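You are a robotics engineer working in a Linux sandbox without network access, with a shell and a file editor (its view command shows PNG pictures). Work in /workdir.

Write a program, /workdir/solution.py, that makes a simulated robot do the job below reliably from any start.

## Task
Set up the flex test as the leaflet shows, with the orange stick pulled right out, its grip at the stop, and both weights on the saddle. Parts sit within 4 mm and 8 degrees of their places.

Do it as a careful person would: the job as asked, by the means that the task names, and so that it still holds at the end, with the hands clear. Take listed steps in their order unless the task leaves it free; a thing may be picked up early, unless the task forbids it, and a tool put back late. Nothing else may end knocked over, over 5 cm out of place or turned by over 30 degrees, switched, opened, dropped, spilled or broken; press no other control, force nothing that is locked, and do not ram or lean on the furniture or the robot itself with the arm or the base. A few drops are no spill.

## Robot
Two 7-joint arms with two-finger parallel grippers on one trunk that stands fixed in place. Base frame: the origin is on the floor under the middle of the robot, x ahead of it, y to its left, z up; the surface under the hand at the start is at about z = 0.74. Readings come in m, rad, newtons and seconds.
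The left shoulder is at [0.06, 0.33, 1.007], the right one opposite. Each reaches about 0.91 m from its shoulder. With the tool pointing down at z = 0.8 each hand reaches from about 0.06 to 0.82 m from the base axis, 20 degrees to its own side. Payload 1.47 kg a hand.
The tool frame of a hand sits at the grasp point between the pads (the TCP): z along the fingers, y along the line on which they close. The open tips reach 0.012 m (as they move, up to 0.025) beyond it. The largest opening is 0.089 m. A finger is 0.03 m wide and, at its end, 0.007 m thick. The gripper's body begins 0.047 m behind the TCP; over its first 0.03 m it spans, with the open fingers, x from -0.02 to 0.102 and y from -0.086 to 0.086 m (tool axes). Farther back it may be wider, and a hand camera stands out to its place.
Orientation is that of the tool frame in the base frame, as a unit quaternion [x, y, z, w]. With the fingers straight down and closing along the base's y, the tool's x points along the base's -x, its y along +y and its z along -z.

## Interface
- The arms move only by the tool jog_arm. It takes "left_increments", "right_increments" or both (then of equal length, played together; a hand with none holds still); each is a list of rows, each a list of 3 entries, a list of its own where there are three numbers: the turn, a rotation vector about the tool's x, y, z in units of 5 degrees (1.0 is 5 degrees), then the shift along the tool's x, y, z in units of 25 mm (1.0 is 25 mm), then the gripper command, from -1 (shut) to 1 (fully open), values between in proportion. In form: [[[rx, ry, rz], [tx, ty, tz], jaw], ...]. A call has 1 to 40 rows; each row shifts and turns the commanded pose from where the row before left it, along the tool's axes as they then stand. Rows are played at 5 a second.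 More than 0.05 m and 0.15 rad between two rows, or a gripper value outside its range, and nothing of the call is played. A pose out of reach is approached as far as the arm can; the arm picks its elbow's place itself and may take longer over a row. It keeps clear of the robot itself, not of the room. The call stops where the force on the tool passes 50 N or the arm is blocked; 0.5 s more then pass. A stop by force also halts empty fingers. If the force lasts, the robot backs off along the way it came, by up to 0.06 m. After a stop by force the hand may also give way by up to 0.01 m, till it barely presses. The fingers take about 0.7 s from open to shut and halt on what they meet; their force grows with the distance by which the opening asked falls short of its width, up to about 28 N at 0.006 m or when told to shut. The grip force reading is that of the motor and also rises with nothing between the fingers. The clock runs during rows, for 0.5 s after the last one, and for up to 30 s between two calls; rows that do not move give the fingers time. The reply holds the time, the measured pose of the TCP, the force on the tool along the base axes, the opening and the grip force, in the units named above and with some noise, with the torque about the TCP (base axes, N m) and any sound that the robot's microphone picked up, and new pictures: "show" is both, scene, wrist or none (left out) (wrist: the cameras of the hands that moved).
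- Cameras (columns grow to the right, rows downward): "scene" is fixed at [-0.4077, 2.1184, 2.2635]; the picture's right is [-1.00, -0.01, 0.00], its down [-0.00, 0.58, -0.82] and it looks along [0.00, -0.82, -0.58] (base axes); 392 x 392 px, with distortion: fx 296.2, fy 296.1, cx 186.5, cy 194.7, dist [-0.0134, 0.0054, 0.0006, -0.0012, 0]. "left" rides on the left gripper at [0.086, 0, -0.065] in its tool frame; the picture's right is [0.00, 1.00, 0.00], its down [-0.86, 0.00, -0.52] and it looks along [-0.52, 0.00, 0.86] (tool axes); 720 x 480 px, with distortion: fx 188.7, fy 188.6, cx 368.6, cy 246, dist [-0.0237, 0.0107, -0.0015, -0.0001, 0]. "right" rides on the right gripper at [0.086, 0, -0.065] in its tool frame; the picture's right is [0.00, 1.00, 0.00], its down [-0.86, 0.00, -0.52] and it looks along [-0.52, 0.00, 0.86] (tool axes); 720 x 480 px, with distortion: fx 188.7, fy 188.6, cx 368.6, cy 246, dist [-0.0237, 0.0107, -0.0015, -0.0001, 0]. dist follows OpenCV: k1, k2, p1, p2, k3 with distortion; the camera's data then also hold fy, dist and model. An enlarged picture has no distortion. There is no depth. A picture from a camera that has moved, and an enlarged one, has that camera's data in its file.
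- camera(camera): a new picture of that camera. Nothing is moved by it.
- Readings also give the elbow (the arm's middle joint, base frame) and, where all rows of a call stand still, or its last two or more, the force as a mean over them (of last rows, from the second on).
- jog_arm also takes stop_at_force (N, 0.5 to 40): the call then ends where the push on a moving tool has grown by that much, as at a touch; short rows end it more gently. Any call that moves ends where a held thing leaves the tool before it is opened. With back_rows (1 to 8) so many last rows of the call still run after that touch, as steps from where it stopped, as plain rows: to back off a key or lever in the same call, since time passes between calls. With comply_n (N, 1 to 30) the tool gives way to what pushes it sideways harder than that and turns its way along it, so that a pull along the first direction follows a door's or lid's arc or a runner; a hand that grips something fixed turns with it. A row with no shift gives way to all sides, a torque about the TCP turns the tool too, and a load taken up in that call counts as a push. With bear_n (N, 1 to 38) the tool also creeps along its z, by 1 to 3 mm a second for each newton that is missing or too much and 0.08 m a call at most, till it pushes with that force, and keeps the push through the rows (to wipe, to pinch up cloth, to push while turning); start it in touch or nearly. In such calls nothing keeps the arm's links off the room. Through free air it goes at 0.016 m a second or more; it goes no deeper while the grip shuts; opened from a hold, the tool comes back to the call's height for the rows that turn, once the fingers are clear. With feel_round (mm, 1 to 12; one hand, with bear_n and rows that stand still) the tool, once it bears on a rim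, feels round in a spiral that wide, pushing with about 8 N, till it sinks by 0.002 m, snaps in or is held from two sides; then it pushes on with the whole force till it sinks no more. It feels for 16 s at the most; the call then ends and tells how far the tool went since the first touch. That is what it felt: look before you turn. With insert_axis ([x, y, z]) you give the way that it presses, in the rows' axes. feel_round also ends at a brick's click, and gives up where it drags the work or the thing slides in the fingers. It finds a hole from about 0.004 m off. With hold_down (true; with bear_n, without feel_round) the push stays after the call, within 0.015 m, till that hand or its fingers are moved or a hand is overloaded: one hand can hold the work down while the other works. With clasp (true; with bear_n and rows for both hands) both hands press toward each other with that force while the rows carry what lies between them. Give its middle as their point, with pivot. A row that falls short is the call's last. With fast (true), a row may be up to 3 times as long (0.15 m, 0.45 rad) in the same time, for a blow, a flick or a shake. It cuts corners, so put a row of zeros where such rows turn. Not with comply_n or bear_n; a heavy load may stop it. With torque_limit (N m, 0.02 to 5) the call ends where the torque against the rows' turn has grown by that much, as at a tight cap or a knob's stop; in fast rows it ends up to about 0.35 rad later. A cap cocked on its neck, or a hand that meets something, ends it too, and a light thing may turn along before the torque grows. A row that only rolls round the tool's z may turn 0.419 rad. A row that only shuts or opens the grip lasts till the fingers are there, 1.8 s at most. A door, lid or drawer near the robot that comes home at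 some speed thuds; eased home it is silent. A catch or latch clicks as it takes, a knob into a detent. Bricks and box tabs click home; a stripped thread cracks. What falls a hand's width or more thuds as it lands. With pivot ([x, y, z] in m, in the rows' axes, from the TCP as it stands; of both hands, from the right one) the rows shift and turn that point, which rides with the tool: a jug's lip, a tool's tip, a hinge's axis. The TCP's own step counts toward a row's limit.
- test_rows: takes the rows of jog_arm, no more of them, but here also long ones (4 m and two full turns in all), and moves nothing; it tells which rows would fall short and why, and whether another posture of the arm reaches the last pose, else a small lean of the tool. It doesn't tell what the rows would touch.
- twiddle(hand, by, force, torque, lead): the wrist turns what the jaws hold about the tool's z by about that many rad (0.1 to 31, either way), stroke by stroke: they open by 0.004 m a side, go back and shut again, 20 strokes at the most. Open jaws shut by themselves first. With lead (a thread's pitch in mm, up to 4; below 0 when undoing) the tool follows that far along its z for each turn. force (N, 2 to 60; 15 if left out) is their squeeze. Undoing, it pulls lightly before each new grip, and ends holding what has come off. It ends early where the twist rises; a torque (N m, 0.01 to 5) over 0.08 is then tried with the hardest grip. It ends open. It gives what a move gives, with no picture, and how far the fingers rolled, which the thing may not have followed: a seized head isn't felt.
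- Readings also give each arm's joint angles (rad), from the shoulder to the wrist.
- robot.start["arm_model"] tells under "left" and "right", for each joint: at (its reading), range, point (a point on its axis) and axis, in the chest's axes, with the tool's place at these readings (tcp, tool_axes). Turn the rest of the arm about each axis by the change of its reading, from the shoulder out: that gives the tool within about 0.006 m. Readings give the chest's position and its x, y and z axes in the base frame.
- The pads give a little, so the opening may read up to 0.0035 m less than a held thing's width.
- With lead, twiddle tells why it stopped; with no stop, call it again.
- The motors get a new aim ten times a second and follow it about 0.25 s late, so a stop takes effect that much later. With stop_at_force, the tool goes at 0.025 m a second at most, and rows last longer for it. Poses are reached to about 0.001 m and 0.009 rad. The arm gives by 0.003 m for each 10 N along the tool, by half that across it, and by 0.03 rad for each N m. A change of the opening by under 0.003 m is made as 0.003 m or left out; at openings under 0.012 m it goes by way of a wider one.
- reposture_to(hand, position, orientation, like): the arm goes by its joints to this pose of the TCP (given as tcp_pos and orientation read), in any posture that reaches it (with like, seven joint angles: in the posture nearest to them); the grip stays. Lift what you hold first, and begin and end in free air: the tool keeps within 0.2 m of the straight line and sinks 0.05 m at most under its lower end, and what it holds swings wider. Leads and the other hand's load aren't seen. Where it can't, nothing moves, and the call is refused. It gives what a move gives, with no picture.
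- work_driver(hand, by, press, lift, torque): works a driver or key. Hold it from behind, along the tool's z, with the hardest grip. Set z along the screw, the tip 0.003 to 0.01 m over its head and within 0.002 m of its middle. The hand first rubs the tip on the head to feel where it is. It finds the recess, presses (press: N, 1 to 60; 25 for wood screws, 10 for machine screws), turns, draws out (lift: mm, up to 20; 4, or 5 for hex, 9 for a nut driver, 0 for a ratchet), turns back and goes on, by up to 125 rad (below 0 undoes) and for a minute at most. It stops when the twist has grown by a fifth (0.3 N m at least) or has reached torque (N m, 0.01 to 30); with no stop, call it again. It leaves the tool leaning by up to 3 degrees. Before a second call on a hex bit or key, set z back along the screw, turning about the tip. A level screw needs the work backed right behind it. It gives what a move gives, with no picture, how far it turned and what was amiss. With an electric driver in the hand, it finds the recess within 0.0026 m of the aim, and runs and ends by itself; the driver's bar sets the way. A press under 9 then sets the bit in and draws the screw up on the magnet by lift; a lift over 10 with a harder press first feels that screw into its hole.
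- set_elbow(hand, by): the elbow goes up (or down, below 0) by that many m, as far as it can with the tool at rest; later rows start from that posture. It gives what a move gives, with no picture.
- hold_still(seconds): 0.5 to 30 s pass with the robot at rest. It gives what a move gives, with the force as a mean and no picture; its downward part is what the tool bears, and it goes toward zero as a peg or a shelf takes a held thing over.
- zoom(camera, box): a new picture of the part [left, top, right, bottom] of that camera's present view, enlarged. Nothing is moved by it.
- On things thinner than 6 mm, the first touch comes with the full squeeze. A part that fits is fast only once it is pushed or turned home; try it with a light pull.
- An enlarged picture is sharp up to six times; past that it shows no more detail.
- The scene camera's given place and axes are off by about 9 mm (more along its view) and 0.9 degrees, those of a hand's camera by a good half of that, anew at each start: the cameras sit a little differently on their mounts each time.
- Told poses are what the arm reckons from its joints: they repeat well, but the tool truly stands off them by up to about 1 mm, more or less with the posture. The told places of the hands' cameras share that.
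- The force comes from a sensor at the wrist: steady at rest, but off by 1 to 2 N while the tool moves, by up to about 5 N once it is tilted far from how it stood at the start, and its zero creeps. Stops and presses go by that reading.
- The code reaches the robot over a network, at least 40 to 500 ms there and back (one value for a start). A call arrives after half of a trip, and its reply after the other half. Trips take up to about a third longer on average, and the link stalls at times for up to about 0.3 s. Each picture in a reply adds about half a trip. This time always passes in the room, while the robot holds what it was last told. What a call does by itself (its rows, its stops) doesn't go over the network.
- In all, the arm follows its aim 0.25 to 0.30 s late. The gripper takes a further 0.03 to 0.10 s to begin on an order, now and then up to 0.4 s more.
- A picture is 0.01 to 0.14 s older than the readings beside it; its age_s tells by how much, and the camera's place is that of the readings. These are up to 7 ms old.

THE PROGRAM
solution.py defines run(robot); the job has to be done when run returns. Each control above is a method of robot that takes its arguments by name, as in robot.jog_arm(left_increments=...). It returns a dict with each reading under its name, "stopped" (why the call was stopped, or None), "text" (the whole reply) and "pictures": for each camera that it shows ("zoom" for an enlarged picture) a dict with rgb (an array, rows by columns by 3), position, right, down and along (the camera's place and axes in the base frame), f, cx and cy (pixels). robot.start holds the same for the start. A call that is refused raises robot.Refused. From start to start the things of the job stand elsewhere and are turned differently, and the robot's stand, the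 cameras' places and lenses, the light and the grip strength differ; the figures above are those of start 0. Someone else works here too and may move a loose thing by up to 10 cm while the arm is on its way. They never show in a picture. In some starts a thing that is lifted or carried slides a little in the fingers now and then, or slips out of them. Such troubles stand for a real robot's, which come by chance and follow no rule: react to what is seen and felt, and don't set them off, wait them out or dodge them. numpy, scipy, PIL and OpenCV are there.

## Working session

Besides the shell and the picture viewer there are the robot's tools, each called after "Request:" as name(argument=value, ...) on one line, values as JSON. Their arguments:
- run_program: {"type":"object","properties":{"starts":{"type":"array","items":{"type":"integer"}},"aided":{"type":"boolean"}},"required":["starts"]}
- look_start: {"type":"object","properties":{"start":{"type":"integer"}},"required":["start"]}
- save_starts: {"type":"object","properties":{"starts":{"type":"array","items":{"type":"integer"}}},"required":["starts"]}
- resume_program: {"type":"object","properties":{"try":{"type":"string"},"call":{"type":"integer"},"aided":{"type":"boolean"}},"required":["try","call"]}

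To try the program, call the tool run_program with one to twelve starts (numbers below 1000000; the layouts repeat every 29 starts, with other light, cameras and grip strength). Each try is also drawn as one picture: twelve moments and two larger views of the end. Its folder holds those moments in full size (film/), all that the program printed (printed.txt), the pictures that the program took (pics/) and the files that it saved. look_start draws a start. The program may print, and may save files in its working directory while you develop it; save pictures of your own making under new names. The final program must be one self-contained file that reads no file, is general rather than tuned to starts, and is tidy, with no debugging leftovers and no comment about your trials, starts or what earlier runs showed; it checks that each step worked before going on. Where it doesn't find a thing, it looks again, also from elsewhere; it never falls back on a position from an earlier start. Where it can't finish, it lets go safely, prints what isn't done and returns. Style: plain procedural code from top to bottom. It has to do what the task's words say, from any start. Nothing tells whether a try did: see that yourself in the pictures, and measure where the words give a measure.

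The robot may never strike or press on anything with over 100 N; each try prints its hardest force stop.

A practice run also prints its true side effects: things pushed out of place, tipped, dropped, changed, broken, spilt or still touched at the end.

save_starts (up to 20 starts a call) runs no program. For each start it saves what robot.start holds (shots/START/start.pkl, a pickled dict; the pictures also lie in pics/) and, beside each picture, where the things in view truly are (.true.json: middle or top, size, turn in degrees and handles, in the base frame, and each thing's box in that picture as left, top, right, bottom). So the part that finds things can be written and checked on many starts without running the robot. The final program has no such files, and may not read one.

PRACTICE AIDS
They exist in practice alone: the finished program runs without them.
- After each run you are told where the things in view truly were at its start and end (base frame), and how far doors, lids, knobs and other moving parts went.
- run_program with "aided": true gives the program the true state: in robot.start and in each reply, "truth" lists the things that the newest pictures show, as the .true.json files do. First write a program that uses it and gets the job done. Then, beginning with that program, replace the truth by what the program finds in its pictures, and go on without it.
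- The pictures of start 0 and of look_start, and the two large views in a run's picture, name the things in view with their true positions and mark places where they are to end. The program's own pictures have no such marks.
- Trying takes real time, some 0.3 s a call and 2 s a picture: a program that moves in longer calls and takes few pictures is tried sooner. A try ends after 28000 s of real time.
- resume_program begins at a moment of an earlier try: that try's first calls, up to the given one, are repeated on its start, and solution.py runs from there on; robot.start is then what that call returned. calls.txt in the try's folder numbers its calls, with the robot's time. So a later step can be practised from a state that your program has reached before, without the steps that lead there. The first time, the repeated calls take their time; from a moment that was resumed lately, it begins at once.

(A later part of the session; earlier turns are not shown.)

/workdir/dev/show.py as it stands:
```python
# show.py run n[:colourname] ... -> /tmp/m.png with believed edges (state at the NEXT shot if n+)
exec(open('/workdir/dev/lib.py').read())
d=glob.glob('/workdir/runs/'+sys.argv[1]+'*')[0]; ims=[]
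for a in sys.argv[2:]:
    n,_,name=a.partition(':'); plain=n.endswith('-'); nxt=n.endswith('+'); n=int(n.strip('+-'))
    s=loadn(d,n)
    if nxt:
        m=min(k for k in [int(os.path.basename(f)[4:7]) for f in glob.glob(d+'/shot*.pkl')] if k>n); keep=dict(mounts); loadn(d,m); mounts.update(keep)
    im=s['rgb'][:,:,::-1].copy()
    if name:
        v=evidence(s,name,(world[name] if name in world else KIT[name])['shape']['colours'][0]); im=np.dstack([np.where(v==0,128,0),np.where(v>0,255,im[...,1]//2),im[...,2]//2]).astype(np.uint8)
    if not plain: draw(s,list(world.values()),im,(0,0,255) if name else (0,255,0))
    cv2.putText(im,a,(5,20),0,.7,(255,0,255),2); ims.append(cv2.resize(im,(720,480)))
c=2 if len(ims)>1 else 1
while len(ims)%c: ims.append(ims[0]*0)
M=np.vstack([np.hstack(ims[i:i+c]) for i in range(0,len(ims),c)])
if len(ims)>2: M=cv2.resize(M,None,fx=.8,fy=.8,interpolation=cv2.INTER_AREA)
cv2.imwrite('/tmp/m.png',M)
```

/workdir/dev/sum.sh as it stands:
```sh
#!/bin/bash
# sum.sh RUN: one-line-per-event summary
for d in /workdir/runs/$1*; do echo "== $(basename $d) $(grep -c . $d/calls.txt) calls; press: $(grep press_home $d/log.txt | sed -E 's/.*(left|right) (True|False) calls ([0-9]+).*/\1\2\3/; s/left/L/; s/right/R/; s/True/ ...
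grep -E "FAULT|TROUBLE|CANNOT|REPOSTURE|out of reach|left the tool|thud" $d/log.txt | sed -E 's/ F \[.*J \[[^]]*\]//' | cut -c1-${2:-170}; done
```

Request:
run_program(starts=[111,108,114,115,87,88,89,90,93,97,99,107], aided=true)

```text
start 111: the program ran to its end; ended at 438 s after 248 calls; force stops 0; side effects: none; picture: runs/034_start111/film.png
truly, at the start (base frame, m): flex test bed middle [0.64, 0.281, 0.797], turned -92.0 degrees; orange test stick middle [0.684, 0.627, 0.775], turned 2.0 degrees; grip rest middle [0.65, -0.05, 0.77], turned -90.0 degrees; tip rest middle [0.63, -0.114, 0.771], turned -108.0 degrees; load saddle middle [0.742, -0.159, 0.777], turned -20.0 degrees; disc weight middle [0.567, -0.016, 0.757], turned 96.0 degrees; disc weight middle [0.496, -0.237, 0.748], turned -11.0 degrees; weight board middle [0.665, -0.09, 0.744], turned -90.0 degrees
truly, at the end (base frame, m): flex test bed middle [0.64, 0.281, 0.797], turned -92.0 degrees; orange test stick middle [0.645, 0.414, 0.802], turned -92.0 degrees; grip rest middle [0.647, 0.466, 0.781], turned -92.0 degrees; tip rest middle [0.634, 0.076, 0.782], turned -92.0 degrees; load saddle middle [0.64, 0.261, 0.837], turned -92.0 degrees; disc weight middle [0.641, 0.261, 0.831], turned 139.0 degrees; disc weight middle [0.641, 0.261, 0.847], turned 46.0 degrees
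truly, parts that move: orange test stick middle section slides from 0 (shut) to 120 (open) mm: 0 at the start, 0 to 120 on the way, 120 at the end; orange test stick tip section slides from 0 (shut) to 120 (open) mm: 0 at the start, 0 to 120 on the way, 120 at the end
The flex test is set up.

start 108: the program ran to its end; ended at 488 s after 248 calls; force stops 0; side effects: none; picture: runs/034_start108/film.png
truly, at the start (base frame, m): flex test bed middle [0.597, 0.168, 0.797], turned 90.0 degrees; orange test stick middle [0.594, 0.54, 0.775], turned 9.0 degrees; grip rest middle [0.566, -0.149, 0.77], turned -92.0 degrees; tip rest middle [0.626, -0.225, 0.771], turned -167.0 degrees; load saddle middle [0.712, -0.19, 0.777], turned -179.0 degrees; disc weight middle [0.489, -0.131, 0.757], turned -127.0 degrees; disc weight middle [0.432, -0.235, 0.757], turned 39.0 degrees; flex test leaflet middle [0.817, 0.15, 0.873], turned -78.0 degrees
truly, at the end (base frame, m): flex test bed middle [0.597, 0.168, 0.797], turned 90.0 degrees; orange test stick middle [0.597, 0.035, 0.802], turned 90.0 degrees; grip rest middle [0.597, -0.017, 0.781], turned -90.0 degrees; tip rest middle [0.597, 0.373, 0.782], turned -90.0 degrees; load saddle middle [0.598, 0.188, 0.837], turned 90.0 degrees; disc weight middle [0.598, 0.188, 0.831], turned -96.0 degrees; disc weight middle [0.598, 0.188, 0.847], turned 85.0 degrees; stick board middle [0.619, 0.543, 0.756], turned -81.0 degrees; orange test stick tip section middle [0.597, 0.333, 0.802], slid to 0.12 (shut 0.0, open 0.12)
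truly, parts that move: orange test stick middle section slides from 0 (shut) to 120 (open) mm: 0 at the start, 0 to 120 on the way, 120 at the end; orange test stick tip section slides from 0 (shut) to 120 (open) mm: 0 at the start, 0 to 120 on the way, 120 at the end
The flex test is set up.

start 114: the program ran to its end; ended at 1303 s after 568 calls; force stops 0; side effects: none; picture: runs/034_start114/film.png
truly, at the start (base frame, m): flex test bed middle [0.599, 0.169, 0.797], turned 82.0 degrees; orange test stick middle [0.661, 0.521, 0.775], turned -3.0 degrees; grip rest middle [0.636, -0.157, 0.77], turned -89.0 degrees; tip rest middle [0.638, -0.237, 0.771], turned -89.0 degrees; load saddle middle [0.731, -0.163, 0.777], turned -141.0 degrees; disc weight middle [0.549, -0.178, 0.757], turned 10.0 degrees; disc weight middle [0.43, -0.304, 0.748], turned -6.0 degrees; weight board middle [0.652, -0.196, 0.744], turned -89.0 degrees
truly, at the end (base frame, m): flex test bed middle [0.599, 0.169, 0.797], turned 82.0 degrees; orange test stick middle [0.579, 0.037, 0.802], turned 82.0 degrees; grip rest middle [0.572, -0.014, 0.781], turned -98.0 degrees; tip rest middle [0.629, 0.372, 0.782], turned 82.0 degrees; load saddle middle [0.602, 0.189, 0.837], turned -98.0 degrees; disc weight middle [0.603, 0.189, 0.831], turned 45.0 degrees; disc weight middle [0.602, 0.189, 0.847], turned -29.0 degrees; orange test stick tip section middle [0.623, 0.332, 0.802], slid to 0.12 (shut 0.0, open 0.12); stick board middle [0.687, 0.52, 0.756], turned -92.0 degrees
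truly, parts that move: orange test stick middle section slides from 0 (shut) to 120 (open) mm: 0 at the start, 0 to 120 on the way, 120 at the end; orange test stick tip section slides from 0 (shut) to 120 (open) mm: 0 at the start, 0 to 120 on the way, 120 at the end
Trouble with the grip rest: the grip rest slipped in the right hand
Trouble with the grip rest: the grip rest cannot be made out between the fingers
While putting down: the grip rest slipped in the right hand
Trouble with the tip rest: the tip rest slipped in the right hand
Trouble with the tip rest: the tip rest slipped in the right hand
Trouble with the tip rest: the tip rest slipped in the left hand
Trouble with the tip rest: the tip rest slipped in the left hand
Trouble with the second weight: the second weight slipped in the left hand
The flex test is set up.

start 115: the program ran to its end; ended at 383 s after 230 calls; force stops 0; side effects: none; picture: runs/034_start115/film.png
truly, at the start (base frame, m): flex test bed middle [0.655, 0.117, 0.797], turned -88.0 degrees; orange test stick middle [0.648, 0.46, 0.775], turned 2.0 degrees; grip rest middle [0.633, -0.226, 0.77], turned -48.0 degrees; tip rest middle [0.627, -0.283, 0.771], turned -92.0 degrees; load saddle middle [0.755, -0.221, 0.777], turned 153.0 degrees; disc weight middle [0.532, -0.043, 0.748], turned -156.0 degrees; disc weight middle [0.456, -0.328, 0.748], turned 165.0 degrees
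truly, at the end (base frame, m): flex test bed middle [0.655, 0.117, 0.797], turned -88.0 degrees; orange test stick middle [0.65, 0.25, 0.802], turned -88.0 degrees; grip rest middle [0.647, 0.302, 0.781], turned -88.0 degrees; tip rest middle [0.663, -0.088, 0.782], turned -88.0 degrees; load saddle middle [0.656, 0.097, 0.837], turned 92.0 degrees; disc weight middle [0.657, 0.097, 0.831], turned -95.0 degrees; disc weight middle [0.656, 0.098, 0.847], turned 174.0 degrees; folded blue t-shirt middle [0.453, 0.906, 0.769], turned -89.0 degrees; stick board middle [0.673, 0.459, 0.756], turned -88.0 degrees
truly, parts that move: orange test stick middle section slides from 0 (shut) to 120 (open) mm: 0 at the start, 0 to 120 on the way, 120 at the end; orange test stick tip section slides from 0 (shut) to 120 (open) mm: 0 at the start, 0 to 120 on the way, 120 at the end
The flex test is set up.

start 87: the program ran to its end; ended at 521 s after 314 calls; force stops 0; side effects: none; picture: runs/034_start87/film.png
truly, at the start (base frame, m): flex test bed middle [0.566, 0.121, 0.797], turned -98.0 degrees; orange test stick middle [0.628, 0.491, 0.775], turned 6.0 degrees; grip rest middle [0.578, -0.206, 0.77], turned 23.0 degrees; tip rest middle [0.571, -0.275, 0.771], turned -92.0 degrees; load saddle middle [0.68, -0.213, 0.777], turned 20.0 degrees; disc weight middle [0.496, -0.181, 0.757], turned 180.0 degrees; disc weight middle [0.376, -0.328, 0.748], turned 118.0 degrees; weight board middle [0.587, -0.236, 0.744], turned -92.0 degrees; flex test leaflet middle [0.82, 0.082, 0.873], turned -91.0 degrees
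truly, at the end (base frame, m): flex test bed middle [0.566, 0.121, 0.797], turned -98.0 degrees; orange test stick middle [0.585, 0.253, 0.802], turned -98.0 degrees; grip rest middle [0.592, 0.304, 0.781], turned 82.0 degrees; tip rest middle [0.537, -0.082, 0.782], turned -98.0 degrees; load saddle middle [0.564, 0.101, 0.837], turned 82.0 degrees; disc weight middle [0.563, 0.101, 0.831], turned -106.0 degrees; disc weight middle [0.563, 0.102, 0.847], turned 89.0 degrees; stick board middle [0.654, 0.493, 0.756], turned -84.0 degrees; folded blue t-shirt middle [0.403, 0.906, 0.769], turned -89.0 degrees; folded blue t-shirt middle [0.42, 0.911, 0.749], turned -91.0 degrees
truly, parts that move: orange test stick middle section slides from 0 (shut) to 120 (open) mm: 0 at the start, 0 to 120 on the way, 120 at the end; orange test stick tip section slides from 0 (shut) to 120 (open) mm: 0 at the start, 0 to 120 on the way, 120 at the end
The flex test is set up.

start 88: the program ran to its end; ended at 429 s after 270 calls; force stops 0; side effects: none; picture: runs/034_start88/film.png
truly, at the start (base frame, m): flex test bed middle [0.591, 0.271, 0.797], turned -87.0 degrees; orange test stick middle [0.603, 0.633, 0.775], turned 9.0 degrees; grip rest middle [0.605, -0.053, 0.77], turned -91.0 degrees; tip rest middle [0.58, -0.116, 0.771], turned -9.0 degrees; load saddle middle [0.711, -0.108, 0.777], turned -91.0 degrees; disc weight middle [0.482, 0.045, 0.748], turned 127.0 degrees; disc weight middle [0.546, -0.231, 0.748], turned 87.0 degrees; weight board middle [0.62, -0.093, 0.744], turned -91.0 degrees
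truly, at the end (base frame, m): flex test bed middle [0.591, 0.271, 0.797], turned -87.0 degrees; orange test stick middle [0.585, 0.404, 0.802], turned -87.0 degrees; grip rest middle [0.583, 0.456, 0.781], turned -87.0 degrees; tip rest middle [0.601, 0.066, 0.782], turned -87.0 degrees; load saddle middle [0.593, 0.251, 0.837], turned -87.0 degrees; disc weight middle [0.593, 0.251, 0.831], turned -170.0 degrees; disc weight middle [0.592, 0.251, 0.847], turned 112.0 degrees; stick board middle [0.628, 0.637, 0.756], turned -81.0 degrees
truly, parts that move: orange test stick middle section slides from 0 (shut) to 120 (open) mm: 0 at the start, 0 to 120 on the way, 119.8 at the end; orange test stick tip section slides from 0 (shut) to 120 (open) mm: 0 at the start, 0 to 120 on the way, 119.8 at the end
Trouble with the stick: the stick slipped in the left hand
The flex test is set up.

start 89: the program ran to its end; ended at 497 s after 305 calls; force stops 0; side effects: none; picture: runs/034_start89/film.png
truly, at the start (base frame, m): flex test bed middle [0.591, 0.218, 0.797], turned -90.0 degrees; orange test stick middle [0.612, 0.558, 0.775], turned -1.0 degrees; grip rest middle [0.581, -0.104, 0.77], turned -178.0 degrees; tip rest middle [0.634, -0.169, 0.771], turned 24.0 degrees; load saddle middle [0.739, -0.112, 0.777], turned -70.0 degrees; disc weight middle [0.405, -0.018, 0.748], turned 139.0 degrees; disc weight middle [0.406, -0.176, 0.748], turned -153.0 degrees; weight board middle [0.627, -0.138, 0.744], turned -87.0 degrees
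truly, at the end (base frame, m): flex test bed middle [0.591, 0.218, 0.797], turned -90.0 degrees; orange test stick middle [0.591, 0.352, 0.802], turned -90.0 degrees; grip rest middle [0.591, 0.404, 0.781], turned -90.0 degrees; tip rest middle [0.592, 0.013, 0.782], turned 90.0 degrees; load saddle middle [0.592, 0.198, 0.837], turned -90.0 degrees; disc weight middle [0.593, 0.199, 0.847], turned -157.0 degrees; disc weight middle [0.592, 0.198, 0.831], turned -108.0 degrees; stick board middle [0.637, 0.557, 0.756], turned -91.0 degrees
truly, parts that move: orange test stick middle section slides from 0 (shut) to 120 (open) mm: 0 at the start, 0 to 120 on the way, 120 at the end; orange test stick tip section slides from 0 (shut) to 120 (open) mm: 0 at the start, 0 to 120 on the way, 120 at the end
Trouble with the saddle: the saddle slipped in the right hand
Trouble with the saddle: the saddle slipped in the left hand
While putting down: the saddle slipped in the left hand
The flex test is set up.

start 90: the program ran to its end; ended at 409 s after 231 calls; force stops 0; side effects: none; picture: runs/034_start90/film.png
truly, at the start (base frame, m): flex test bed middle [0.607, 0.208, 0.797], turned -89.0 degrees; orange test stick middle [0.62, 0.552, 0.775], turned 2.0 degrees; grip rest middle [0.6, -0.1, 0.77], turned -90.0 degrees; tip rest middle [0.604, -0.151, 0.771], turned 83.0 degrees; load saddle middle [0.731, -0.047, 0.775], turned 145.0 degrees; disc weight middle [0.38, 0.03, 0.748], turned -42.0 degrees; disc weight middle [0.478, -0.178, 0.757], turned -169.0 degrees; weight board middle [0.615, -0.14, 0.744], turned -90.0 degrees; flex test leaflet middle [0.801, 0.233, 0.873], turned -85.0 degrees
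truly, at the end (base frame, m): flex test bed middle [0.607, 0.208, 0.797], turned -89.0 degrees; orange test stick middle [0.605, 0.341, 0.802], turned -89.0 degrees; grip rest middle [0.604, 0.392, 0.781], turned 91.0 degrees; tip rest middle [0.611, 0.003, 0.782], turned 91.0 degrees; load saddle middle [0.608, 0.188, 0.837], turned 91.0 degrees; disc weight middle [0.608, 0.187, 0.847], turned 19.0 degrees; disc weight middle [0.608, 0.187, 0.831], turned -138.0 degrees; stick board middle [0.645, 0.551, 0.756], turned -89.0 degrees
truly, parts that move: orange test stick middle section slides from 0 (shut) to 120 (open) mm: 0 at the start, 0 to 120 on the way, 120 at the end; orange test stick tip section slides from 0 (shut) to 120 (open) mm: 0 at the start, 0 to 120 on the way, 120 at the end
The flex test is set up.

start 93: the program ran to its end; ended at 426 s after 234 calls; force stops 0; side effects: none; picture: runs/034_start93/film.png
truly, at the start (base frame, m): flex test bed middle [0.574, 0.229, 0.797], turned -96.0 degrees; orange test stick middle [0.617, 0.595, 0.775], turned 2.0 degrees; grip rest middle [0.585, -0.093, 0.77], turned -93.0 degrees; tip rest middle [0.569, -0.147, 0.771], turned 151.0 degrees; load saddle middle [0.711, -0.182, 0.777], turned -81.0 degrees; disc weight middle [0.51, -0.069, 0.757], turned 89.0 degrees; disc weight middle [0.367, -0.217, 0.748], turned 97.0 degrees; weight board middle [0.598, -0.134, 0.744], turned -93.0 degrees; flex test leaflet middle [0.822, 0.264, 0.873], turned -81.0 degrees
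truly, at the end (base frame, m): flex test bed middle [0.574, 0.229, 0.797], turned -96.0 degrees; orange test stick middle [0.588, 0.361, 0.802], turned -96.0 degrees; grip rest middle [0.594, 0.413, 0.781], turned 84.0 degrees; tip rest middle [0.553, 0.025, 0.782], turned 84.0 degrees; load saddle middle [0.573, 0.209, 0.837], turned -96.0 degrees; disc weight middle [0.573, 0.209, 0.831], turned 68.0 degrees; disc weight middle [0.573, 0.208, 0.847], turned 136.0 degrees; stick board middle [0.642, 0.594, 0.756], turned -88.0 degrees
truly, parts that move: orange test stick middle section slides from 0 (shut) to 120 (open) mm: 0 at the start, 0 to 120 on the way, 120 at the end; orange test stick tip section slides from 0 (shut) to 120 (open) mm: 0 at the start, 0 to 120 on the way, 120 at the end
The flex test is set up.

start 97: the program ran to its end; ended at 463 s after 276 calls; force stops 0; side effects: none; picture: runs/034_start97/film.png
truly, at the start (base frame, m): flex test bed middle [0.545, 0.225, 0.797], turned -101.0 degrees; orange test stick middle [0.608, 0.586, 0.775], turned 6.0 degrees; grip rest middle [0.62, -0.093, 0.77], turned -92.0 degrees; tip rest middle [0.617, -0.173, 0.771], turned -92.0 degrees; load saddle middle [0.735, -0.175, 0.777], turned 52.0 degrees; disc weight middle [0.524, -0.131, 0.757], turned -51.0 degrees; disc weight middle [0.567, -0.24, 0.748], turned 15.0 degrees
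truly, at the end (base frame, m): flex test bed middle [0.545, 0.225, 0.797], turned -101.0 degrees; orange test stick middle [0.571, 0.355, 0.802], turned -102.0 degrees; grip rest middle [0.582, 0.406, 0.781], turned -102.0 degrees; tip rest middle [0.503, 0.023, 0.782], turned -102.0 degrees; load saddle middle [0.54, 0.205, 0.837], turned 79.0 degrees; disc weight middle [0.541, 0.205, 0.831], turned -2.0 degrees; disc weight middle [0.54, 0.205, 0.847], turned -55.0 degrees; stick board middle [0.633, 0.59, 0.756], turned -84.0 degrees
truly, parts that move: orange test stick middle section slides from 0 (shut) to 120 (open) mm: 0 at the start, 0 to 120 on the way, 120 at the end; orange test stick tip section slides from 0 (shut) to 120 (open) mm: 0 at the start, 0 to 120 on the way, 120 at the end
Trouble with the tip rest: the tip rest slipped in the right hand
The flex test is set up.

start 99: the program ran to its end; ended at 730 s after 408 calls; force stops 0; side effects: none; picture: runs/034_start99/film.png
truly, at the start (base frame, m): flex test bed middle [0.561, 0.228, 0.797], turned -87.0 degrees; orange test stick middle [0.612, 0.571, 0.775], turned 1.0 degrees; grip rest middle [0.612, -0.107, 0.77], turned 106.0 degrees; tip rest middle [0.588, -0.174, 0.771], turned -89.0 degrees; load saddle middle [0.726, -0.138, 0.777], turned 63.0 degrees; disc weight middle [0.477, -0.104, 0.757], turned -6.0 degrees; disc weight middle [0.643, -0.306, 0.748], turned 50.0 degrees; flex test leaflet middle [0.792, 0.237, 0.873], turned -99.0 degrees
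truly, at the end (base frame, m): flex test bed middle [0.561, 0.228, 0.797], turned -87.0 degrees; orange test stick middle [0.554, 0.362, 0.802], turned -87.0 degrees; grip rest middle [0.551, 0.413, 0.781], turned -87.0 degrees; tip rest middle [0.572, 0.024, 0.782], turned -87.0 degrees; load saddle middle [0.562, 0.208, 0.837], turned 93.0 degrees; disc weight middle [0.562, 0.209, 0.831], turned 26.0 degrees; disc weight middle [0.563, 0.208, 0.847], turned -94.0 degrees; stick board middle [0.638, 0.572, 0.756], turned -89.0 degrees
truly, parts that move: orange test stick middle section slides from 0 (shut) to 120 (open) mm: 0 at the start, 0 to 120 on the way, 120 at the end; orange test stick tip section slides from 0 (shut) to 120 (open) mm: 0 at the start, 0 to 120 on the way, 120 at the end
Trouble with the grip rest: the grip rest slipped in the left hand
Trouble with the stick: the stick slipped in the left hand
Trouble with the first weight: the first weight slipped in the right hand
The flex test is set up.

start 107: the program ran to its end; ended at 452 s after 235 calls; force stops 0; side effects: none; picture: runs/034_start107/film.png
truly, at the start (base frame, m): flex test bed middle [0.565, 0.212, 0.797], turned -91.0 degrees; orange test stick middle [0.628, 0.578, 0.775], turned 12.0 degrees; grip rest middle [0.596, -0.124, 0.77], turned 82.0 degrees; tip rest middle [0.6, -0.18, 0.771], turned -90.0 degrees; load saddle middle [0.702, -0.077, 0.777], turned -53.0 degrees; disc weight middle [0.446, 0.01, 0.748], turned 55.0 degrees; disc weight middle [0.311, -0.087, 0.748], turned 16.0 degrees; weight board middle [0.615, -0.14, 0.744], turned -90.0 degrees
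truly, at the end (base frame, m): flex test bed middle [0.565, 0.212, 0.797], turned -91.0 degrees; orange test stick middle [0.568, 0.345, 0.802], turned -91.0 degrees; grip rest middle [0.569, 0.397, 0.781], turned -91.0 degrees; tip rest middle [0.563, 0.006, 0.782], turned -91.0 degrees; load saddle middle [0.566, 0.192, 0.837], turned -91.0 degrees; disc weight middle [0.566, 0.191, 0.847], turned 114.0 degrees; disc weight middle [0.566, 0.191, 0.831], turned 58.0 degrees; stick board middle [0.653, 0.583, 0.756], turned -78.0 degrees
truly, parts that move: orange test stick middle section slides from 0 (shut) to 120 (open) mm: 0 at the start, 0 to 120 on the way, 120 at the end; orange test stick tip section slides from 0 (shut) to 120 (open) mm: 0 at the start, 0 to 120 on the way, 120 at the end
The flex test is set up.
```

```bash
cd /workdir && dev/sum.sh 034 150; grep -c BUG runs/034_*/log.txt runs/034_*/printed.txt | grep -v ":0"
```

```text
== 034_start107 235 calls; press: L4 R7 R4 L4 L4  gap: True True 
[93.0 #51] REPOSTURE left [  6. -23. -39. 122. -15.  76. -57.] None [0.3597, 0.5797, 1.0395]
[144.0 #79] REPOSTURE right [  9. -30. -33. 128. -16.  78. -47.] None [0.3599, -0.5201, 1.0395]
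[267.6 #129] REPOSTURE left [  6. -23. -38. 122. -14.  76. -56.] None [0.3604, 0.5803, 1.0399]
[342.9 #155] REPOSTURE right [  9. -30. -33. 128. -16.  78. -47.] None [0.3605, -0.5197, 1.04]
== 034_start108 248 calls; press: R5 L3 R4 L4 L4  gap: True True 
[131.0 #66] REPOSTURE right [  9. -30. -33. 128. -16.  78. -47.] None [0.3601, -0.5198, 1.04]
[309.0 #139] REPOSTURE left [  6. -23. -38. 122. -14.  77. -57.] None [0.3602, 0.5798, 1.0398]
== 034_start111 248 calls; press: L3 R3 L5 L4 L3  gap: True True 
[82.8 #50] REPOSTURE left [  7. -23. -39. 122. -14.  77. -57.] None [0.36, 0.5802, 1.0402]
[150.0 #84] can_follow CANNOT left [0.36 0.19 0.82] (1.0s)
[278.0 #137] REPOSTURE right [  8. -29. -33. 128. -16.  78. -47.] None [0.3602, -0.5207, 1.0394]
[438.2 #219] REPOSTURE left [  6. -23. -38. 122. -15.  76. -56.] None [0.3598, 0.5802, 1.0396]
== 034_start114 568 calls; press: L3 L3 R4 L4 L3  gap: True True 
[71.2 #36]   jog right 8 {} [0.571, -0.0147, 0.8442] w 0.0 21.8 stopped in row 7 (right hand): the held thing left the tool 
[73.2 #37] TROUBLE in travel the grip rest slipped in the right hand
[84.2 #41] REPOSTURE right [  9. -30. -33. 128. -16.  78. -47.] None [0.3597, -0.5203, 1.0402]
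[191.8 #76] REPOSTURE left [  6. -23. -39. 122. -14.  77. -57.] None [0.3603, 0.58, 1.0399]
[214.9 #84] TROUBLE in look_in_hand the grip rest cannot be made out between the fingers
[220.1 #85]   jog right 22 {} [0.4425, -0.0041, 0.9007] w 0.0 20.5 stopped in row 5 (right hand): the held thing left the tool heard: thud
[222.1 #86] TROUBLE in travel the grip rest slipped in the right hand
[344.7 #126] REPOSTURE left [  6. -23. -38. 122. -14.  77. -57.] None [0.3594, 0.5799, 1.0398]
[419.9 #158]   jog right 22 {} [0.4755, -0.2411, 0.8749] w 0.0 20.4 stopped in row 8 (right hand): the held thing left the tool 
[421.9 #159] TROUBLE in travel the tip rest slipped in the right hand
[496.6 #187]   jog right 7 {} [0.5349, -0.3558, 0.7993] w 0.0 22.5 stopped in row 7 (right hand): the held thing left the tool 
[498.6 #188] TROUBLE in pick the tip rest slipped in the right hand
[511.6 #192] REPOSTURE right [  9. -30. -33. 128. -16.  78. -47.] None [0.3602, -0.5204, 1.0402]
[535.9 #201] REPOSTURE left [  6. -23. -39. 122. -15.  76. -57.] None [0.3599, 0.5801, 1.0399]
[639.9 #234]   jog left 23 {} [0.3707, 0.1676, 0.8675] w 0.0 22.8 stopped in row 10 (left hand): the held thing left the tool 
[642.0 #235] TROUBLE in travel the tip rest slipped in the left hand
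[724.3 #266]   jog left 26 {} [0.3485, 0.1292, 0.8748] w 0.0 19.5 stopped in row 5 (left hand): the held thing left the tool 
[726.3 #267] TROUBLE in travel the tip rest slipped in the left hand
[759.8 #279] REPOSTURE left [  6. -23. -39. 122. -14.  76. -57.] None [0.3599, 0.5796, 1.0402]
[844.0 #305] REPOSTURE right [  9. -30. -33. 128. -16.  78. -47.] None [0.3598, -0.52, 1.0401]
[922.9 #338] can_follow CANNOT left [0.36 0.19 0.82] (1.2s)
[1021.8 #370] REPOSTURE left [  6. -23. -39. 122. -14.  77. -57.] None [0.3599, 0.5802, 1.0402]
[1186.2 #436]   jog left 18 {} [0.4599, -0.2124, 0.8689] w 0.0 22.4 stopped in row 5 (left hand): the held thing left the tool heard: thud
[1188.2 #437] TROUBLE in travel the second weight slipped in the left hand
== 034_start115 230 calls; press: L3 R3 R4 L4 R3  gap: True True 
[214.5 #114] REPOSTURE left [  6. -23. -39. 122. -14.  76. -56.] None [0.3604, 0.58, 1.04]
[278.2 #149] REPOSTURE right [  9. -30. -32. 128. -16.  78. -47.] None [0.3594, -0.52, 1.0399]
== 034_start87 314 calls; press: L!73 L3 R3 R4 L6 R3  gap: True True 
[193.6 #130] REPOSTURE left [  6. -23. -39. 122. -14.  77. -57.] None [0.3596, 0.5801, 1.0399]
[235.1 #154] REPOSTURE right [  8. -30. -32. 128. -16.  78. -47.] None [0.3599, -0.5201, 1.0399]
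== 034_start88 270 calls; press: L3 R12 L4 L4 L3  gap: True True 
[197.2 #108]   jog left 12 {} [0.4384, 0.2437, 0.8759] w 0.0 22.5 stopped in row 5 (left hand): the held thing left the tool heard: thud
[198.8 #109] TROUBLE in travel the stick slipped in the left hand
== 034_start89 305 calls; press: L3 R3 L4 L4 L4  gap: True True 
[228.4 #129]   jog right 7 {} [0.7304, -0.1147, 0.8061] w 0.008 26.4 stopped in row 7 (right hand): the held thing left the tool 
[229.9 #130] TROUBLE in pick the saddle slipped in the right hand
[270.7 #147] REPOSTURE left [  6. -23. -39. 122. -15.  77. -56.] None [0.3602, 0.58, 1.0407]
[307.9 #166]   jog left 11 {} [0.5921, 0.1986, 0.9064] w 0.0232 3.8 stopped in row 11 (left hand): the held thing left the tool 
[309.5 #167] TROUBLE in travel the saddle slipped in the left hand
[312.1 #168]   jog left 11 {} [0.4203, 0.1196, 0.8585] w 0.0 20.4 stopped in row 9 (left hand): the held thing left the tool heard: thud
[313.7 #169] TROUBLE in travel the saddle slipped in the left hand
== 034_start90 231 calls; press: L3 R3 R4 L4 L3  gap: True True 
[87.0 #52] REPOSTURE left [  6. -23. -39. 122. -14.  77. -57.] None [0.3599, 0.5801, 1.0395]
== 034_start93 234 calls; press: L4 R8 R4 L4 L3  gap: True True 
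[139.1 #79] REPOSTURE right [  9. -30. -33. 128. -16.  78. -47.] None [0.3595, -0.5202, 1.0401]
[317.1 #154] REPOSTURE right [  9. -30. -33. 128. -16.  78. -47.] None [0.3605, -0.5202, 1.0396]
== 034_start97 276 calls; press: L3 R3 R6 L6 R3  gap: True True 
[89.5 #58]   jog right 10 {} [0.5825, -0.1132, 0.855] w 0.0 22.7 stopped in row 4 (right hand): the held thing left the tool 
[91.2 #59] TROUBLE in travel the tip rest slipped in the right hand
[118.6 #71] REPOSTURE left [  6. -23. -39. 122. -14.  77. -57.] None [0.3602, 0.5803, 1.0399]
[180.7 #106] REPOSTURE right [  9. -30. -33. 128. -16.  78. -47.] None [0.3594, -0.5198, 1.0403]
[205.1 #117] can_follow CANNOT left [0.36 0.19 0.82] (1.8s)
[400.8 #209] REPOSTURE left [  6. -23. -38. 122. -14.  76. -57.] None [0.3596, 0.5802, 1.0396]
[451.4 #234] REPOSTURE right [  9. -30. -33. 128. -16.  78. -47.] None [0.3597, -0.5196, 1.04]
== 034_start99 408 calls; press: L3 R3 L4 L4 L3  gap: True True 
[76.7 #42]   jog left 26 {} [0.4329, 0.3374, 0.8525] w 0.0 23.4 stopped in row 17 (left hand): the held thing left the tool 
[78.3 #43] TROUBLE in travel the grip rest slipped in the left hand
[86.4 #47] REPOSTURE left [  6. -23. -39. 122. -15.  77. -57.] None [0.3599, 0.5799, 1.0395]
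[252.9 #131]   jog left 29 {} [0.3543, 0.3109, 0.878] w 0.0 22.8 stopped in row 17 (left hand): the held thing left the tool heard: thud
[254.6 #132] TROUBLE in travel the stick slipped in the left hand
[521.5 #254]   jog right 18 {} [0.6199, -0.1762, 0.8712] w 0.0 20.2 stopped in row 6 (right hand): the held thing left the tool heard: thud
[523.2 #255] TROUBLE in travel the first weight slipped in the right hand
[674.4 #316] REPOSTURE right [  8. -29. -32. 128. -16.  78. -48.] None [0.3599, -0.5202, 1.0401]
```

```bash
cd /workdir && grep -vE "recognise|best_fit|agreement" runs/034_start114/log.txt | sed -E 's/ J \[[^]]*\]//' | grep -B4 -A1 TROUBLE | cut -c1-190
```

```text
[67.4 #34]   jog right 7 {} [0.6353, -0.1555, 0.8116] F [0.3, -0.1, -0.9] w 0.026 28.4  
[67.4 #35] look_in_hand grip rest grasp [-0.44 -1.48 34.2  -0.69 -0.4  89.95] at [ 635.1 -155.4  797.6] yaw 90.4 tilt 0.5 | err [-0.9  0.6 -1.4] tyaw -89.0 ttilt 0 (2.2s)
[71.2 #36]   jog right 8 {} [0.571, -0.0147, 0.8442] F [0.1, -0.5, 0.0] w 0.0 21.8 stopped in row 7 (right hand): the held thing left the tool 
[73.2 #37]   jog right 5 {} [0.5712, -0.0149, 0.8442] F [0.2, -0.1, 0.0] w 0.0 21.1  
[73.2 #37] TROUBLE in travel the grip rest slipped in the right hand
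[75.4 #38]   jog right 5 {} [0.5712, -0.0149, 0.8442] F [0.2, -0.4, 0.1] w 0.0141 0.1  
--
[208.0 #80]   jog right 23 {'stop_at_force': 5} [0.4449, -0.0093, 0.7755] F [0.0, -0.4, 0.0] w 0.0517 0.0  
[210.0 #81]   jog right 5 {'stop_at_force': 4} [0.4444, -0.0094, 0.7703] F [0.2, -0.2, -0.1] w 0.0517 0.1  
[212.5 #82]   jog right 5 {} [0.4445, -0.0094, 0.7703] F [0.0, -0.3, 0.1] w 0.038 27.8  
[214.9 #83]   jog right 7 {} [0.4446, -0.0096, 0.8006] F [0.2, -0.5, -0.9] w 0.038 27.6  
[214.9 #84] TROUBLE in look_in_hand the grip rest cannot be made out between the fingers
[220.1 #85]   jog right 22 {} [0.4425, -0.0041, 0.9007] F [0.1, -0.4, -0.5] w 0.0 20.5 stopped in row 5 (right hand): the held thing left the tool heard: thud
[222.1 #86]   jog right 5 {} [0.4425, -0.0041, 0.9007] F [0.2, -0.3, -0.3] w 0.0 20.9  
[222.1 #86] TROUBLE in travel the grip rest slipped in the right hand
[224.3 #87]   jog right 5 {} [0.4425, -0.0041, 0.9007] F [0.4, -0.4, -0.4] w 0.0141 0.0  
--
[416.1 #156]   jog right 7 {} [0.6362, -0.2355, 0.8157] F [-0.2, -0.6, -0.8] w 0.026 28.0  
[416.1 #157] look_in_hand tip rest grasp [-0.32 -0.88 38.5  -0.3   0.02 90.2 ] at [ 636.7 -235.3  798.6] yaw 90.4 tilt 0.5 | err [-1.3  1.7 -2.4] tyaw -89.0 ttilt 0 (2.2s)
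[419.9 #158]   jog right 22 {} [0.4755, -0.2411, 0.8749] F [-0.2, -0.6, -0.4] w 0.0 20.4 stopped in row 8 (right hand): the held thing left the tool 
[421.9 #159]   jog right 5 {} [0.4759, -0.2409, 0.8751] F [-0.1, -0.6, -0.3] w 0.0 20.9  
[421.9 #159] TROUBLE in travel the tip rest slipped in the right hand
[424.1 #160]   jog right 5 {} [0.4759, -0.2409, 0.8751] F [-0.1, -0.8, -0.2] w 0.0141 0.0  
--
[492.2 #185]   jog right 4 {'stop_at_force': 4} [0.5351, -0.3559, 0.7691] F [0.0, -0.7, -0.1] w 0.0401 0.0  
[494.4 #186]   jog right 5 {} [0.5352, -0.3558, 0.7696] F [0.6, -0.3, 0.8] w 0.026 28.7  
[496.6 #187]   jog right 7 {} [0.5349, -0.3558, 0.7993] F [0.3, -0.5, -0.9] w 0.0 22.5 stopped in row 7 (right hand): the held thing left the tool 
[498.6 #188]   jog right 5 {} [0.5349, -0.3558, 0.7991] F [0.3, -0.7, -0.5] w 0.0 22.4  
[498.6 #188] TROUBLE in pick the tip rest slipped in the right hand
[500.8 #189]   jog right 5 {} [0.5349, -0.3558, 0.7991] F [0.2, -0.8, -0.7] w 0.0141 0.1  
--
[635.8 #232]   jog left 7 {} [0.4195, 0.0204, 0.8076] F [0.0, -0.8, -1.0] w 0.026 27.9  
[635.8 #233] look_in_hand tip rest grasp [-0.23 -1.09 36.53 -0.39 -0.28 90.06] at [418.7  20.4 791.7] yaw 90.4 tilt 0.3 | err [-0.3 -0.6 -1.3] tyaw -89.0 ttilt 0 (1.5s)
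[639.9 #234]   jog left 23 {} [0.3707, 0.1676, 0.8675] F [0.0, -0.9, -0.6] w 0.0 22.8 stopped in row 10 (left hand): the held thing left the tool 
[642.0 #235]   jog left 5 {} [0.3707, 0.1678, 0.8673] F [0.0, -0.7, -0.8] w 0.0 22.8  
[642.0 #235] TROUBLE in travel the tip rest slipped in the left hand
[644.2 #236]   jog left 5 {} [0.3707, 0.1678, 0.8673] F [0.1, -0.8, -0.7] w 0.0141 0.0  
--
[721.1 #264]   jog left 7 {} [0.3203, 0.1042, 0.8149] F [0.4, -0.8, -0.9] w 0.026 27.5  
[721.1 #265] look_in_hand tip rest grasp [-0.17 -0.23 44.76  0.51  0.16  0.15] at [320.3 104.  790.9] yaw 92.9 tilt 0.4 | err [ 0.3  0.  -1.1] tyaw -87.0 ttilt 0 (1.4s)
[724.3 #266]   jog left 26 {} [0.3485, 0.1292, 0.8748] F [0.2, -0.8, -0.3] w 0.0 19.5 stopped in row 5 (left hand): the held thing left the tool 
[726.3 #267]   jog left 5 {} [0.3485, 0.1291, 0.8749] F [0.0, -0.9, -0.4] w 0.0 20.1  
[726.3 #267] TROUBLE in travel the tip rest slipped in the left hand
[728.5 #268]   jog left 5 {} [0.3485, 0.1291, 0.8749] F [0.0, -0.9, -0.7] w 0.0141 0.2  
--
[1182.8 #434]   jog left 7 {} [0.4284, -0.3015, 0.798] F [-0.1, -0.3, -3.3] w 0.0431 27.8  
[1182.8 #435] look_in_hand second weight grasp [ -1.28   1.63  27.64 -11.41   5.61 119.54] at [ 430.  -304.1  777. ] yaw 0.0 tilt 1.6 | err [ 0.  -0.1 -1. ] tyaw -5.0 ttilt 0 (1.1s)
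[1186.2 #436]   jog left 18 {} [0.4599, -0.2124, 0.8689] F [-0.3, 0.0, -0.9] w 0.0 22.4 stopped in row 5 (left hand): the held thing left the tool heard: thud
[1188.2 #437]   jog left 5 {} [0.4597, -0.2125, 0.8686] F [-0.2, -0.4, -0.9] w 0.0 22.8  
[1188.2 #437] TROUBLE in travel the second weight slipped in the left hand
[1190.6 #438]   jog left 5 {} [0.4597, -0.2125, 0.8686] F [-0.2, -0.4, -1.0] w 0.0141 0.2  
```

```bash
cd /workdir && grep -vE "recognise|best_fit|agreement" runs/034_start87/log.txt | sed -E 's/ J \[[^]]*\]//' | awk '/look_in_hand grip rest/{f=1} f{print} /is_seated grip rest/{exit}' | cut -c1-200 | (head -32; echo ...; tail -28)
```

```text
[49.3 #34] look_in_hand grip rest grasp [-0.13  0.72 35.47 -9.46  9.1  89.56] at [ 577.7 -203.8  797.1] yaw 22.9 tilt 0.4 | err [ 0.7  1.2 -1.9] tyaw 23.0 ttilt 0 (1.4s)
[55.6 #35]   jog left 25 {} [0.59, 0.3074, 0.8347] F [0.2, -0.1, -0.5] w 0.026 27.5  
[55.6 #36] look_in_hand grip rest grasp [-0.11  0.7  35.47 -9.16  9.35 89.87] at [591.4 307.5 818.7] yaw 82.0 tilt 0.7 | err [ 0.4  1.5 -1.3] tyaw 82.0 ttilt 1 (1.7s)
[55.6 #38] refit_bed at [565.6 122.4 795.2] yaw -98.0 tilt 0.1 | err [-0.4  1.4 -1.8] tyaw -98.0 ttilt 0 (3.3s)
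[58.6 #39]   jog left 4 {'stop_at_force': 5} [0.5902, 0.3059, 0.8228] F [0.1, 0.0, -0.3] w 0.026 28.1  
[58.6 #40] look_in_hand grip rest grasp [-0.06  0.7  35.49 -9.2   9.31 89.69] at [591.1 305.9 806.6] yaw 82.2 tilt 0.2 | err [ 0.1  0.9 -1.4] tyaw 82.0 ttilt 0 (1.6s)
[60.3 #41]   jog left 3 {'stop_at_force': 5} [0.5896, 0.305, 0.8146] F [-0.2, -0.2, -0.7] w 0.026 28.0  
[61.4 #42]   jog left 2 {'stop_at_force': 5} [0.5909, 0.3064, 0.8155] F [0.0, -0.1, -0.7] w 0.026 27.9  
[62.5 #43]   jog left 2 {'stop_at_force': 5} [0.5904, 0.3054, 0.8152] F [0.1, -0.1, -0.9] w 0.026 28.1  
[67.7 #44]   jog left 26 {'stop_at_force': 10, 'comply_n': 1.5} [0.5904, 0.3054, 0.799] F [0.1, 0.1, 0.3] w 0.026 27.6 stopped in row 23 (left hand): TOUCH 
[67.7 #45] look_in_hand grip rest grasp [ -0.13   1.75  37.91 -11.06  10.93  89.51] at [592.3 305.4 780.5] yaw 82.2 tilt 1.7 | err [ 0.3  1.4 -1.5] tyaw 82.0 ttilt 2 (1.6s)
[67.7 #45] height_over 4.3 (1.6s)
[69.7 #46]   jog left 10 {'stop_at_force': 10, 'comply_n': 1.5} [0.5901, 0.3053, 0.7988] F [-0.6, -0.1, 1.1] w 0.026 27.9 stopped in row 6 (left hand): TOUCH 
[69.7 #47] look_in_hand grip rest grasp [ -0.13   1.74  37.92 -11.08  10.9   89.48] at [591.9 305.2 780.1] yaw 82.3 tilt 1.4 | err [-0.1  1.2 -1.9] tyaw 82.0 ttilt 1 (1.2s)
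[69.7 #47] height_over 3.9 (1.2s)
[71.7 #48]   jog left 5 {} [0.5905, 0.3057, 0.8153] F [-0.2, 0.0, -0.7] w 0.026 27.5  
[72.8 #49]   jog left 2 {'stop_at_force': 5} [0.5889, 0.3055, 0.8158] F [0.4, -0.1, -0.3] w 0.026 28.1  
[78.0 #50]   jog left 26 {'stop_at_force': 10, 'comply_n': 1.5} [0.5902, 0.3055, 0.7986] F [-0.4, -0.2, 0.5] w 0.026 28.8 stopped in row 23 (left hand): TOUCH 
[78.0 #51] look_in_hand grip rest grasp [ -0.12   1.72  37.93 -11.01  10.9   89.51] at [592.1 305.2 780.3] yaw 82.2 tilt 1.5 | err [ 0.1  1.2 -1.7] tyaw 82.0 ttilt 2 (1.9s)
[78.0 #51] height_over 4.0 (1.9s)
[80.1 #52]   jog left 10 {'stop_at_force': 10, 'comply_n': 1.5} [0.5903, 0.3056, 0.7984] F [-0.5, 0.0, 0.2] w 0.026 28.0 stopped in row 6 (left hand): TOUCH 
[80.1 #53] look_in_hand grip rest grasp [ -0.12   1.73  37.91 -11.03  10.91  89.49] at [592.  305.4 780.1] yaw 82.2 tilt 1.2 | err [ 0.   1.4 -1.9] tyaw 82.0 ttilt 1 (1.3s)
[80.1 #53] height_over 3.9 (1.3s)
[82.1 #54]   jog left 5 {} [0.5902, 0.3051, 0.8147] F [-0.2, -0.1, -0.7] w 0.026 27.7  
[83.2 #55]   jog left 2 {'stop_at_force': 5} [0.589, 0.3068, 0.8155] F [1.8, -0.6, 0.9] w 0.026 27.8  
[84.3 #56]   jog left 2 {'stop_at_force': 5} [0.5887, 0.3069, 0.8158] F [2.8, -0.4, 1.6] w 0.026 28.2  
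[89.4 #57]   jog left 26 {'stop_at_force': 10, 'comply_n': 1.5} [0.5897, 0.3061, 0.7982] F [1.3, 0.0, -0.2] w 0.026 28.2 stopped in row 23 (left hand): TOUCH 
[89.4 #58] look_in_hand grip rest grasp [ -0.02   1.52  37.85 -10.6   10.53  89.22] at [591.4 305.8 780. ] yaw 82.5 tilt 1.0 | err [-0.6  0.8 -2. ] tyaw 82.0 ttilt 1 (1.8s)
[89.4 #58] height_over 3.7 (1.8s)
[91.7 #59]   jog left 9 {'stop_at_force': 10, 'comply_n': 1.5} [0.5901, 0.3057, 0.7978] F [-0.2, -0.3, 0.3] w 0.026 27.9 stopped in row 8 (left hand): TOUCH 
[91.7 #60] look_in_hand grip rest grasp [ -0.05   1.48  37.83 -10.54  10.4   89.24] at [592.  305.6 779.7] yaw 82.3 tilt 0.5 | err [-0.   1.6 -1.3] tyaw 82.0 ttilt 0 (1.1s)
[91.7 #60] height_over 3.3 (1.1s)
...
[154.2 #104] height_over 20.4 (1.3s)
[155.6 #105]   jog left 2 {} [0.5923, 0.3065, 0.8147] F [-0.1, -0.2, -0.5] w 0.026 27.8  
[156.7 #106]   jog left 2 {'stop_at_force': 5} [0.5902, 0.307, 0.8146] F [-0.3, -1.0, -0.5] w 0.026 28.1  
[157.8 #107]   jog left 2 {'stop_at_force': 5} [0.5907, 0.3089, 0.8151] F [0.1, -0.5, -1.0] w 0.026 28.0  
[158.9 #108]   jog left 2 {'stop_at_force': 5} [0.5896, 0.3074, 0.8153] F [-0.1, -0.3, -0.8] w 0.026 27.1  
[163.9 #109]   jog left 26 {'stop_at_force': 10, 'comply_n': 1.5} [0.5907, 0.306, 0.7983] F [-0.7, -0.6, 0.4] w 0.026 27.9 stopped in row 22 (left hand): TOUCH 
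[163.9 #110] look_in_hand grip rest grasp [ -0.03   1.39  37.75 -10.48  10.26  89.18] at [592.1 305.9 780.1] yaw 82.3 tilt 1.3 | err [ 0.1  0.9 -1.9] tyaw 82.0 ttilt 1 (1.9s)
[163.9 #110] height_over 3.6 (1.9s)
[166.2 #111]   jog left 9 {'stop_at_force': 10, 'comply_n': 1.5} [0.5903, 0.3059, 0.798] F [-0.4, -0.1, 0.6] w 0.026 27.7 stopped in row 7 (left hand): TOUCH 
[166.2 #112] look_in_hand grip rest grasp [ -0.13   1.41  37.7  -10.35  10.36  89.58] at [592.1 306.  779.7] yaw 81.9 tilt 0.6 | err [ 0.1  1.  -1.3] tyaw 82.0 ttilt 1 (1.2s)
[166.2 #112] height_over 3.2 (1.2s)
[168.2 #113]   jog left 5 {} [0.5902, 0.3062, 0.8154] F [0.4, -0.1, -1.1] w 0.026 27.7  
[168.2 #113] press_home grip rest left False calls 73 off(tool axes) [  4.19  -0.64 -20.16   0.09   0.8    0.13] F [0.4, -0.1, -1.1]
[169.9 #114]   jog left 4 {} [0.5907, 0.3054, 0.8374] F [0.3, 0.0, -0.9] w 0.026 27.9  
[169.9 #115] look_in_hand grip rest grasp [ -0.03   1.31  37.82 -10.48  10.29  89.24] at [591.8 305.3 818.7] yaw 82.3 tilt 1.4 | err [-0.2  1.3 -2.3] tyaw 82.0 ttilt 1 (1.2s)
[169.9 #117] refit_bed at [565.3 122.3 795.1] yaw -98.0 tilt 0.2 | err [-0.7  1.3 -1.9] tyaw -98.0 ttilt 0 (3.1s)
[172.8 #118]   jog left 4 {'stop_at_force': 5} [0.5886, 0.3056, 0.8242] F [-0.1, 0.0, -1.1] w 0.026 28.2  
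[173.9 #119]   jog left 2 {'stop_at_force': 5} [0.5897, 0.3056, 0.824] F [0.3, -0.2, -1.0] w 0.026 27.8  
[173.9 #120] look_in_hand grip rest grasp [ -0.18   1.34  37.79 -10.5   10.25  89.53] at [591.4 305.6 805.9] yaw 81.5 tilt 0.2 | err [-0.6  1.6 -1.1] tyaw 81.0 ttilt 0 (1.2s)
[175.5 #121]   jog left 3 {'stop_at_force': 5} [0.589, 0.3056, 0.8174] F [0.1, 0.1, -1.0] w 0.026 27.2  
[181.1 #122]   jog left 26 {'stop_at_force': 10, 'comply_n': 1.5} [0.5901, 0.3053, 0.7974] F [0.2, 0.2, 0.7] w 0.026 27.8 stopped in row 25 (left hand): TOUCH 
[181.1 #123] look_in_hand grip rest grasp [ -0.14   1.44  37.7  -10.44  10.45  89.67] at [591.9 305.2 779.4] yaw 81.8 tilt 0.1 | err [-0.1  1.2 -1.6] tyaw 82.0 ttilt 0 (1.1s)
[181.1 #123] height_over 1.0 (1.1s)
[181.1 #123] press_home grip rest left True calls 3 off(tool axes) [ 1.14  0.22 -0.74 -0.02  0.07  0.1 ] F [0.2, 0.2, 0.7]
[183.3 #124]   jog left 5 {} [0.5901, 0.3053, 0.7974] F [0.2, -0.1, -0.2] w 0.0403 0.1  
[185.2 #125]   jog left 6 {} [0.59, 0.306, 0.8548] F [0.1, 0.0, -0.4] w 0.0403 0.1  
[185.2 #127] refit_bed at [565.5 122.4 794.9] yaw -98.0 tilt 0.2 | err [-0.5  1.4 -2.1] tyaw -98.0 ttilt 0 (3.2s)
[185.2 #128] is_seated grip rest True [ 0.17  0.64  0.6   0.11  0.08 -0.03] at [591.8 305.3 778.7] yaw -98.0 tilt 0.1 | err [-0.2  1.3 -2.3] tyaw 82.0 ttilt 0 (5.0s)
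```

```bash
cd /workdir && grep -vE "best_fit|agreement" runs/034_start114/log.txt | sed -E 's/ J \[[^]]*\]//' | awk '/#7[6-9]\]|#8[0-6]\]/' | cut -c1-200; cat dev/multi.py | head -40
```

```text
[191.8 #76] REPOSTURE left [  6. -23. -39. 122. -14.  77. -57.] None [0.3603, 0.58, 1.0399]
[197.8 #77]   jog right 21 {} [0.4466, -0.0086, 0.8411] F [0.3, -0.4, -0.1] w 0.0517 0.2  
[197.8 #78] recognise    grip rest n=18 score 0.30 (0.1s)
[197.8 #78] recognise    grip rest n=90 score 0.58 (0.1s)
[197.8 #78] look_at right grip rest True at [425.8  10.3 754.4] yaw -61.8 tilt 87.4 | err [-1.2 -0.7  1.4] tyaw 140.0 ttilt 90 (2.0s)
[197.8 #78] plan_pick grip rest right direct False cost 7.3 w 0.038 room 0.014 lean 39 yaw -46 (1.3s)
[202.4 #79]   jog right 4 {} [0.4446, -0.009, 0.8408] F [-0.1, -0.5, 0.0] w 0.0517 0.1  
[208.0 #80]   jog right 23 {'stop_at_force': 5} [0.4449, -0.0093, 0.7755] F [0.0, -0.4, 0.0] w 0.0517 0.0  
[210.0 #81]   jog right 5 {'stop_at_force': 4} [0.4444, -0.0094, 0.7703] F [0.2, -0.2, -0.1] w 0.0517 0.1  
[212.5 #82]   jog right 5 {} [0.4445, -0.0094, 0.7703] F [0.0, -0.3, 0.1] w 0.038 27.8  
[214.9 #83]   jog right 7 {} [0.4446, -0.0096, 0.8006] F [0.2, -0.5, -0.9] w 0.038 27.6  
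[214.9 #84] recognise    grip rest n=3 score 0.51 (0.1s)
[214.9 #84] recognise    grip rest n=360 score 0.54 (0.6s)
[214.9 #84] recognise    grip rest n=931 score 0.57 (1.2s)
[214.9 #84] TROUBLE in look_in_hand the grip rest cannot be made out between the fingers
[220.1 #85]   jog right 22 {} [0.4425, -0.0041, 0.9007] F [0.1, -0.4, -0.5] w 0.0 20.5 stopped in row 5 (right hand): the held thing left the tool heard: thud
[222.1 #86]   jog right 5 {} [0.4425, -0.0041, 0.9007] F [0.2, -0.3, -0.3] w 0.0 20.9  
[222.1 #86] TROUBLE in travel the grip rest slipped in the right hand
# multi.py run:n[+-][:name] ... -> /tmp/m.png (3 per row, small)
import sys,subprocess,cv2,numpy as np
ims=[]
for a in sys.argv[1:]:
    r,_,rest=a.partition('/')
    subprocess.run(['python3','/workdir/dev/show.py',r,rest],check=True)
    im=cv2.imread('/tmp/m.png'); cv2.putText(im,r,(5,470),0,.7,(255,0,255),2); ims.append(im)
c=2 if len(ims)<=4 else 3
while len(ims)%c: ims.append(ims[0]*0)
M=np.vstack([np.hstack(ims[i:i+c]) for i in range(0,len(ims),c)])
f=min(1,1400/M.shape[1]) if len(ims)>2 else .8
cv2.imwrite('/tmp/m.png',cv2.resize(M,None,fx=f if c==3 else .8,fy=f if c==3 else .8,interpolation=cv2.INTER_AREA))
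```

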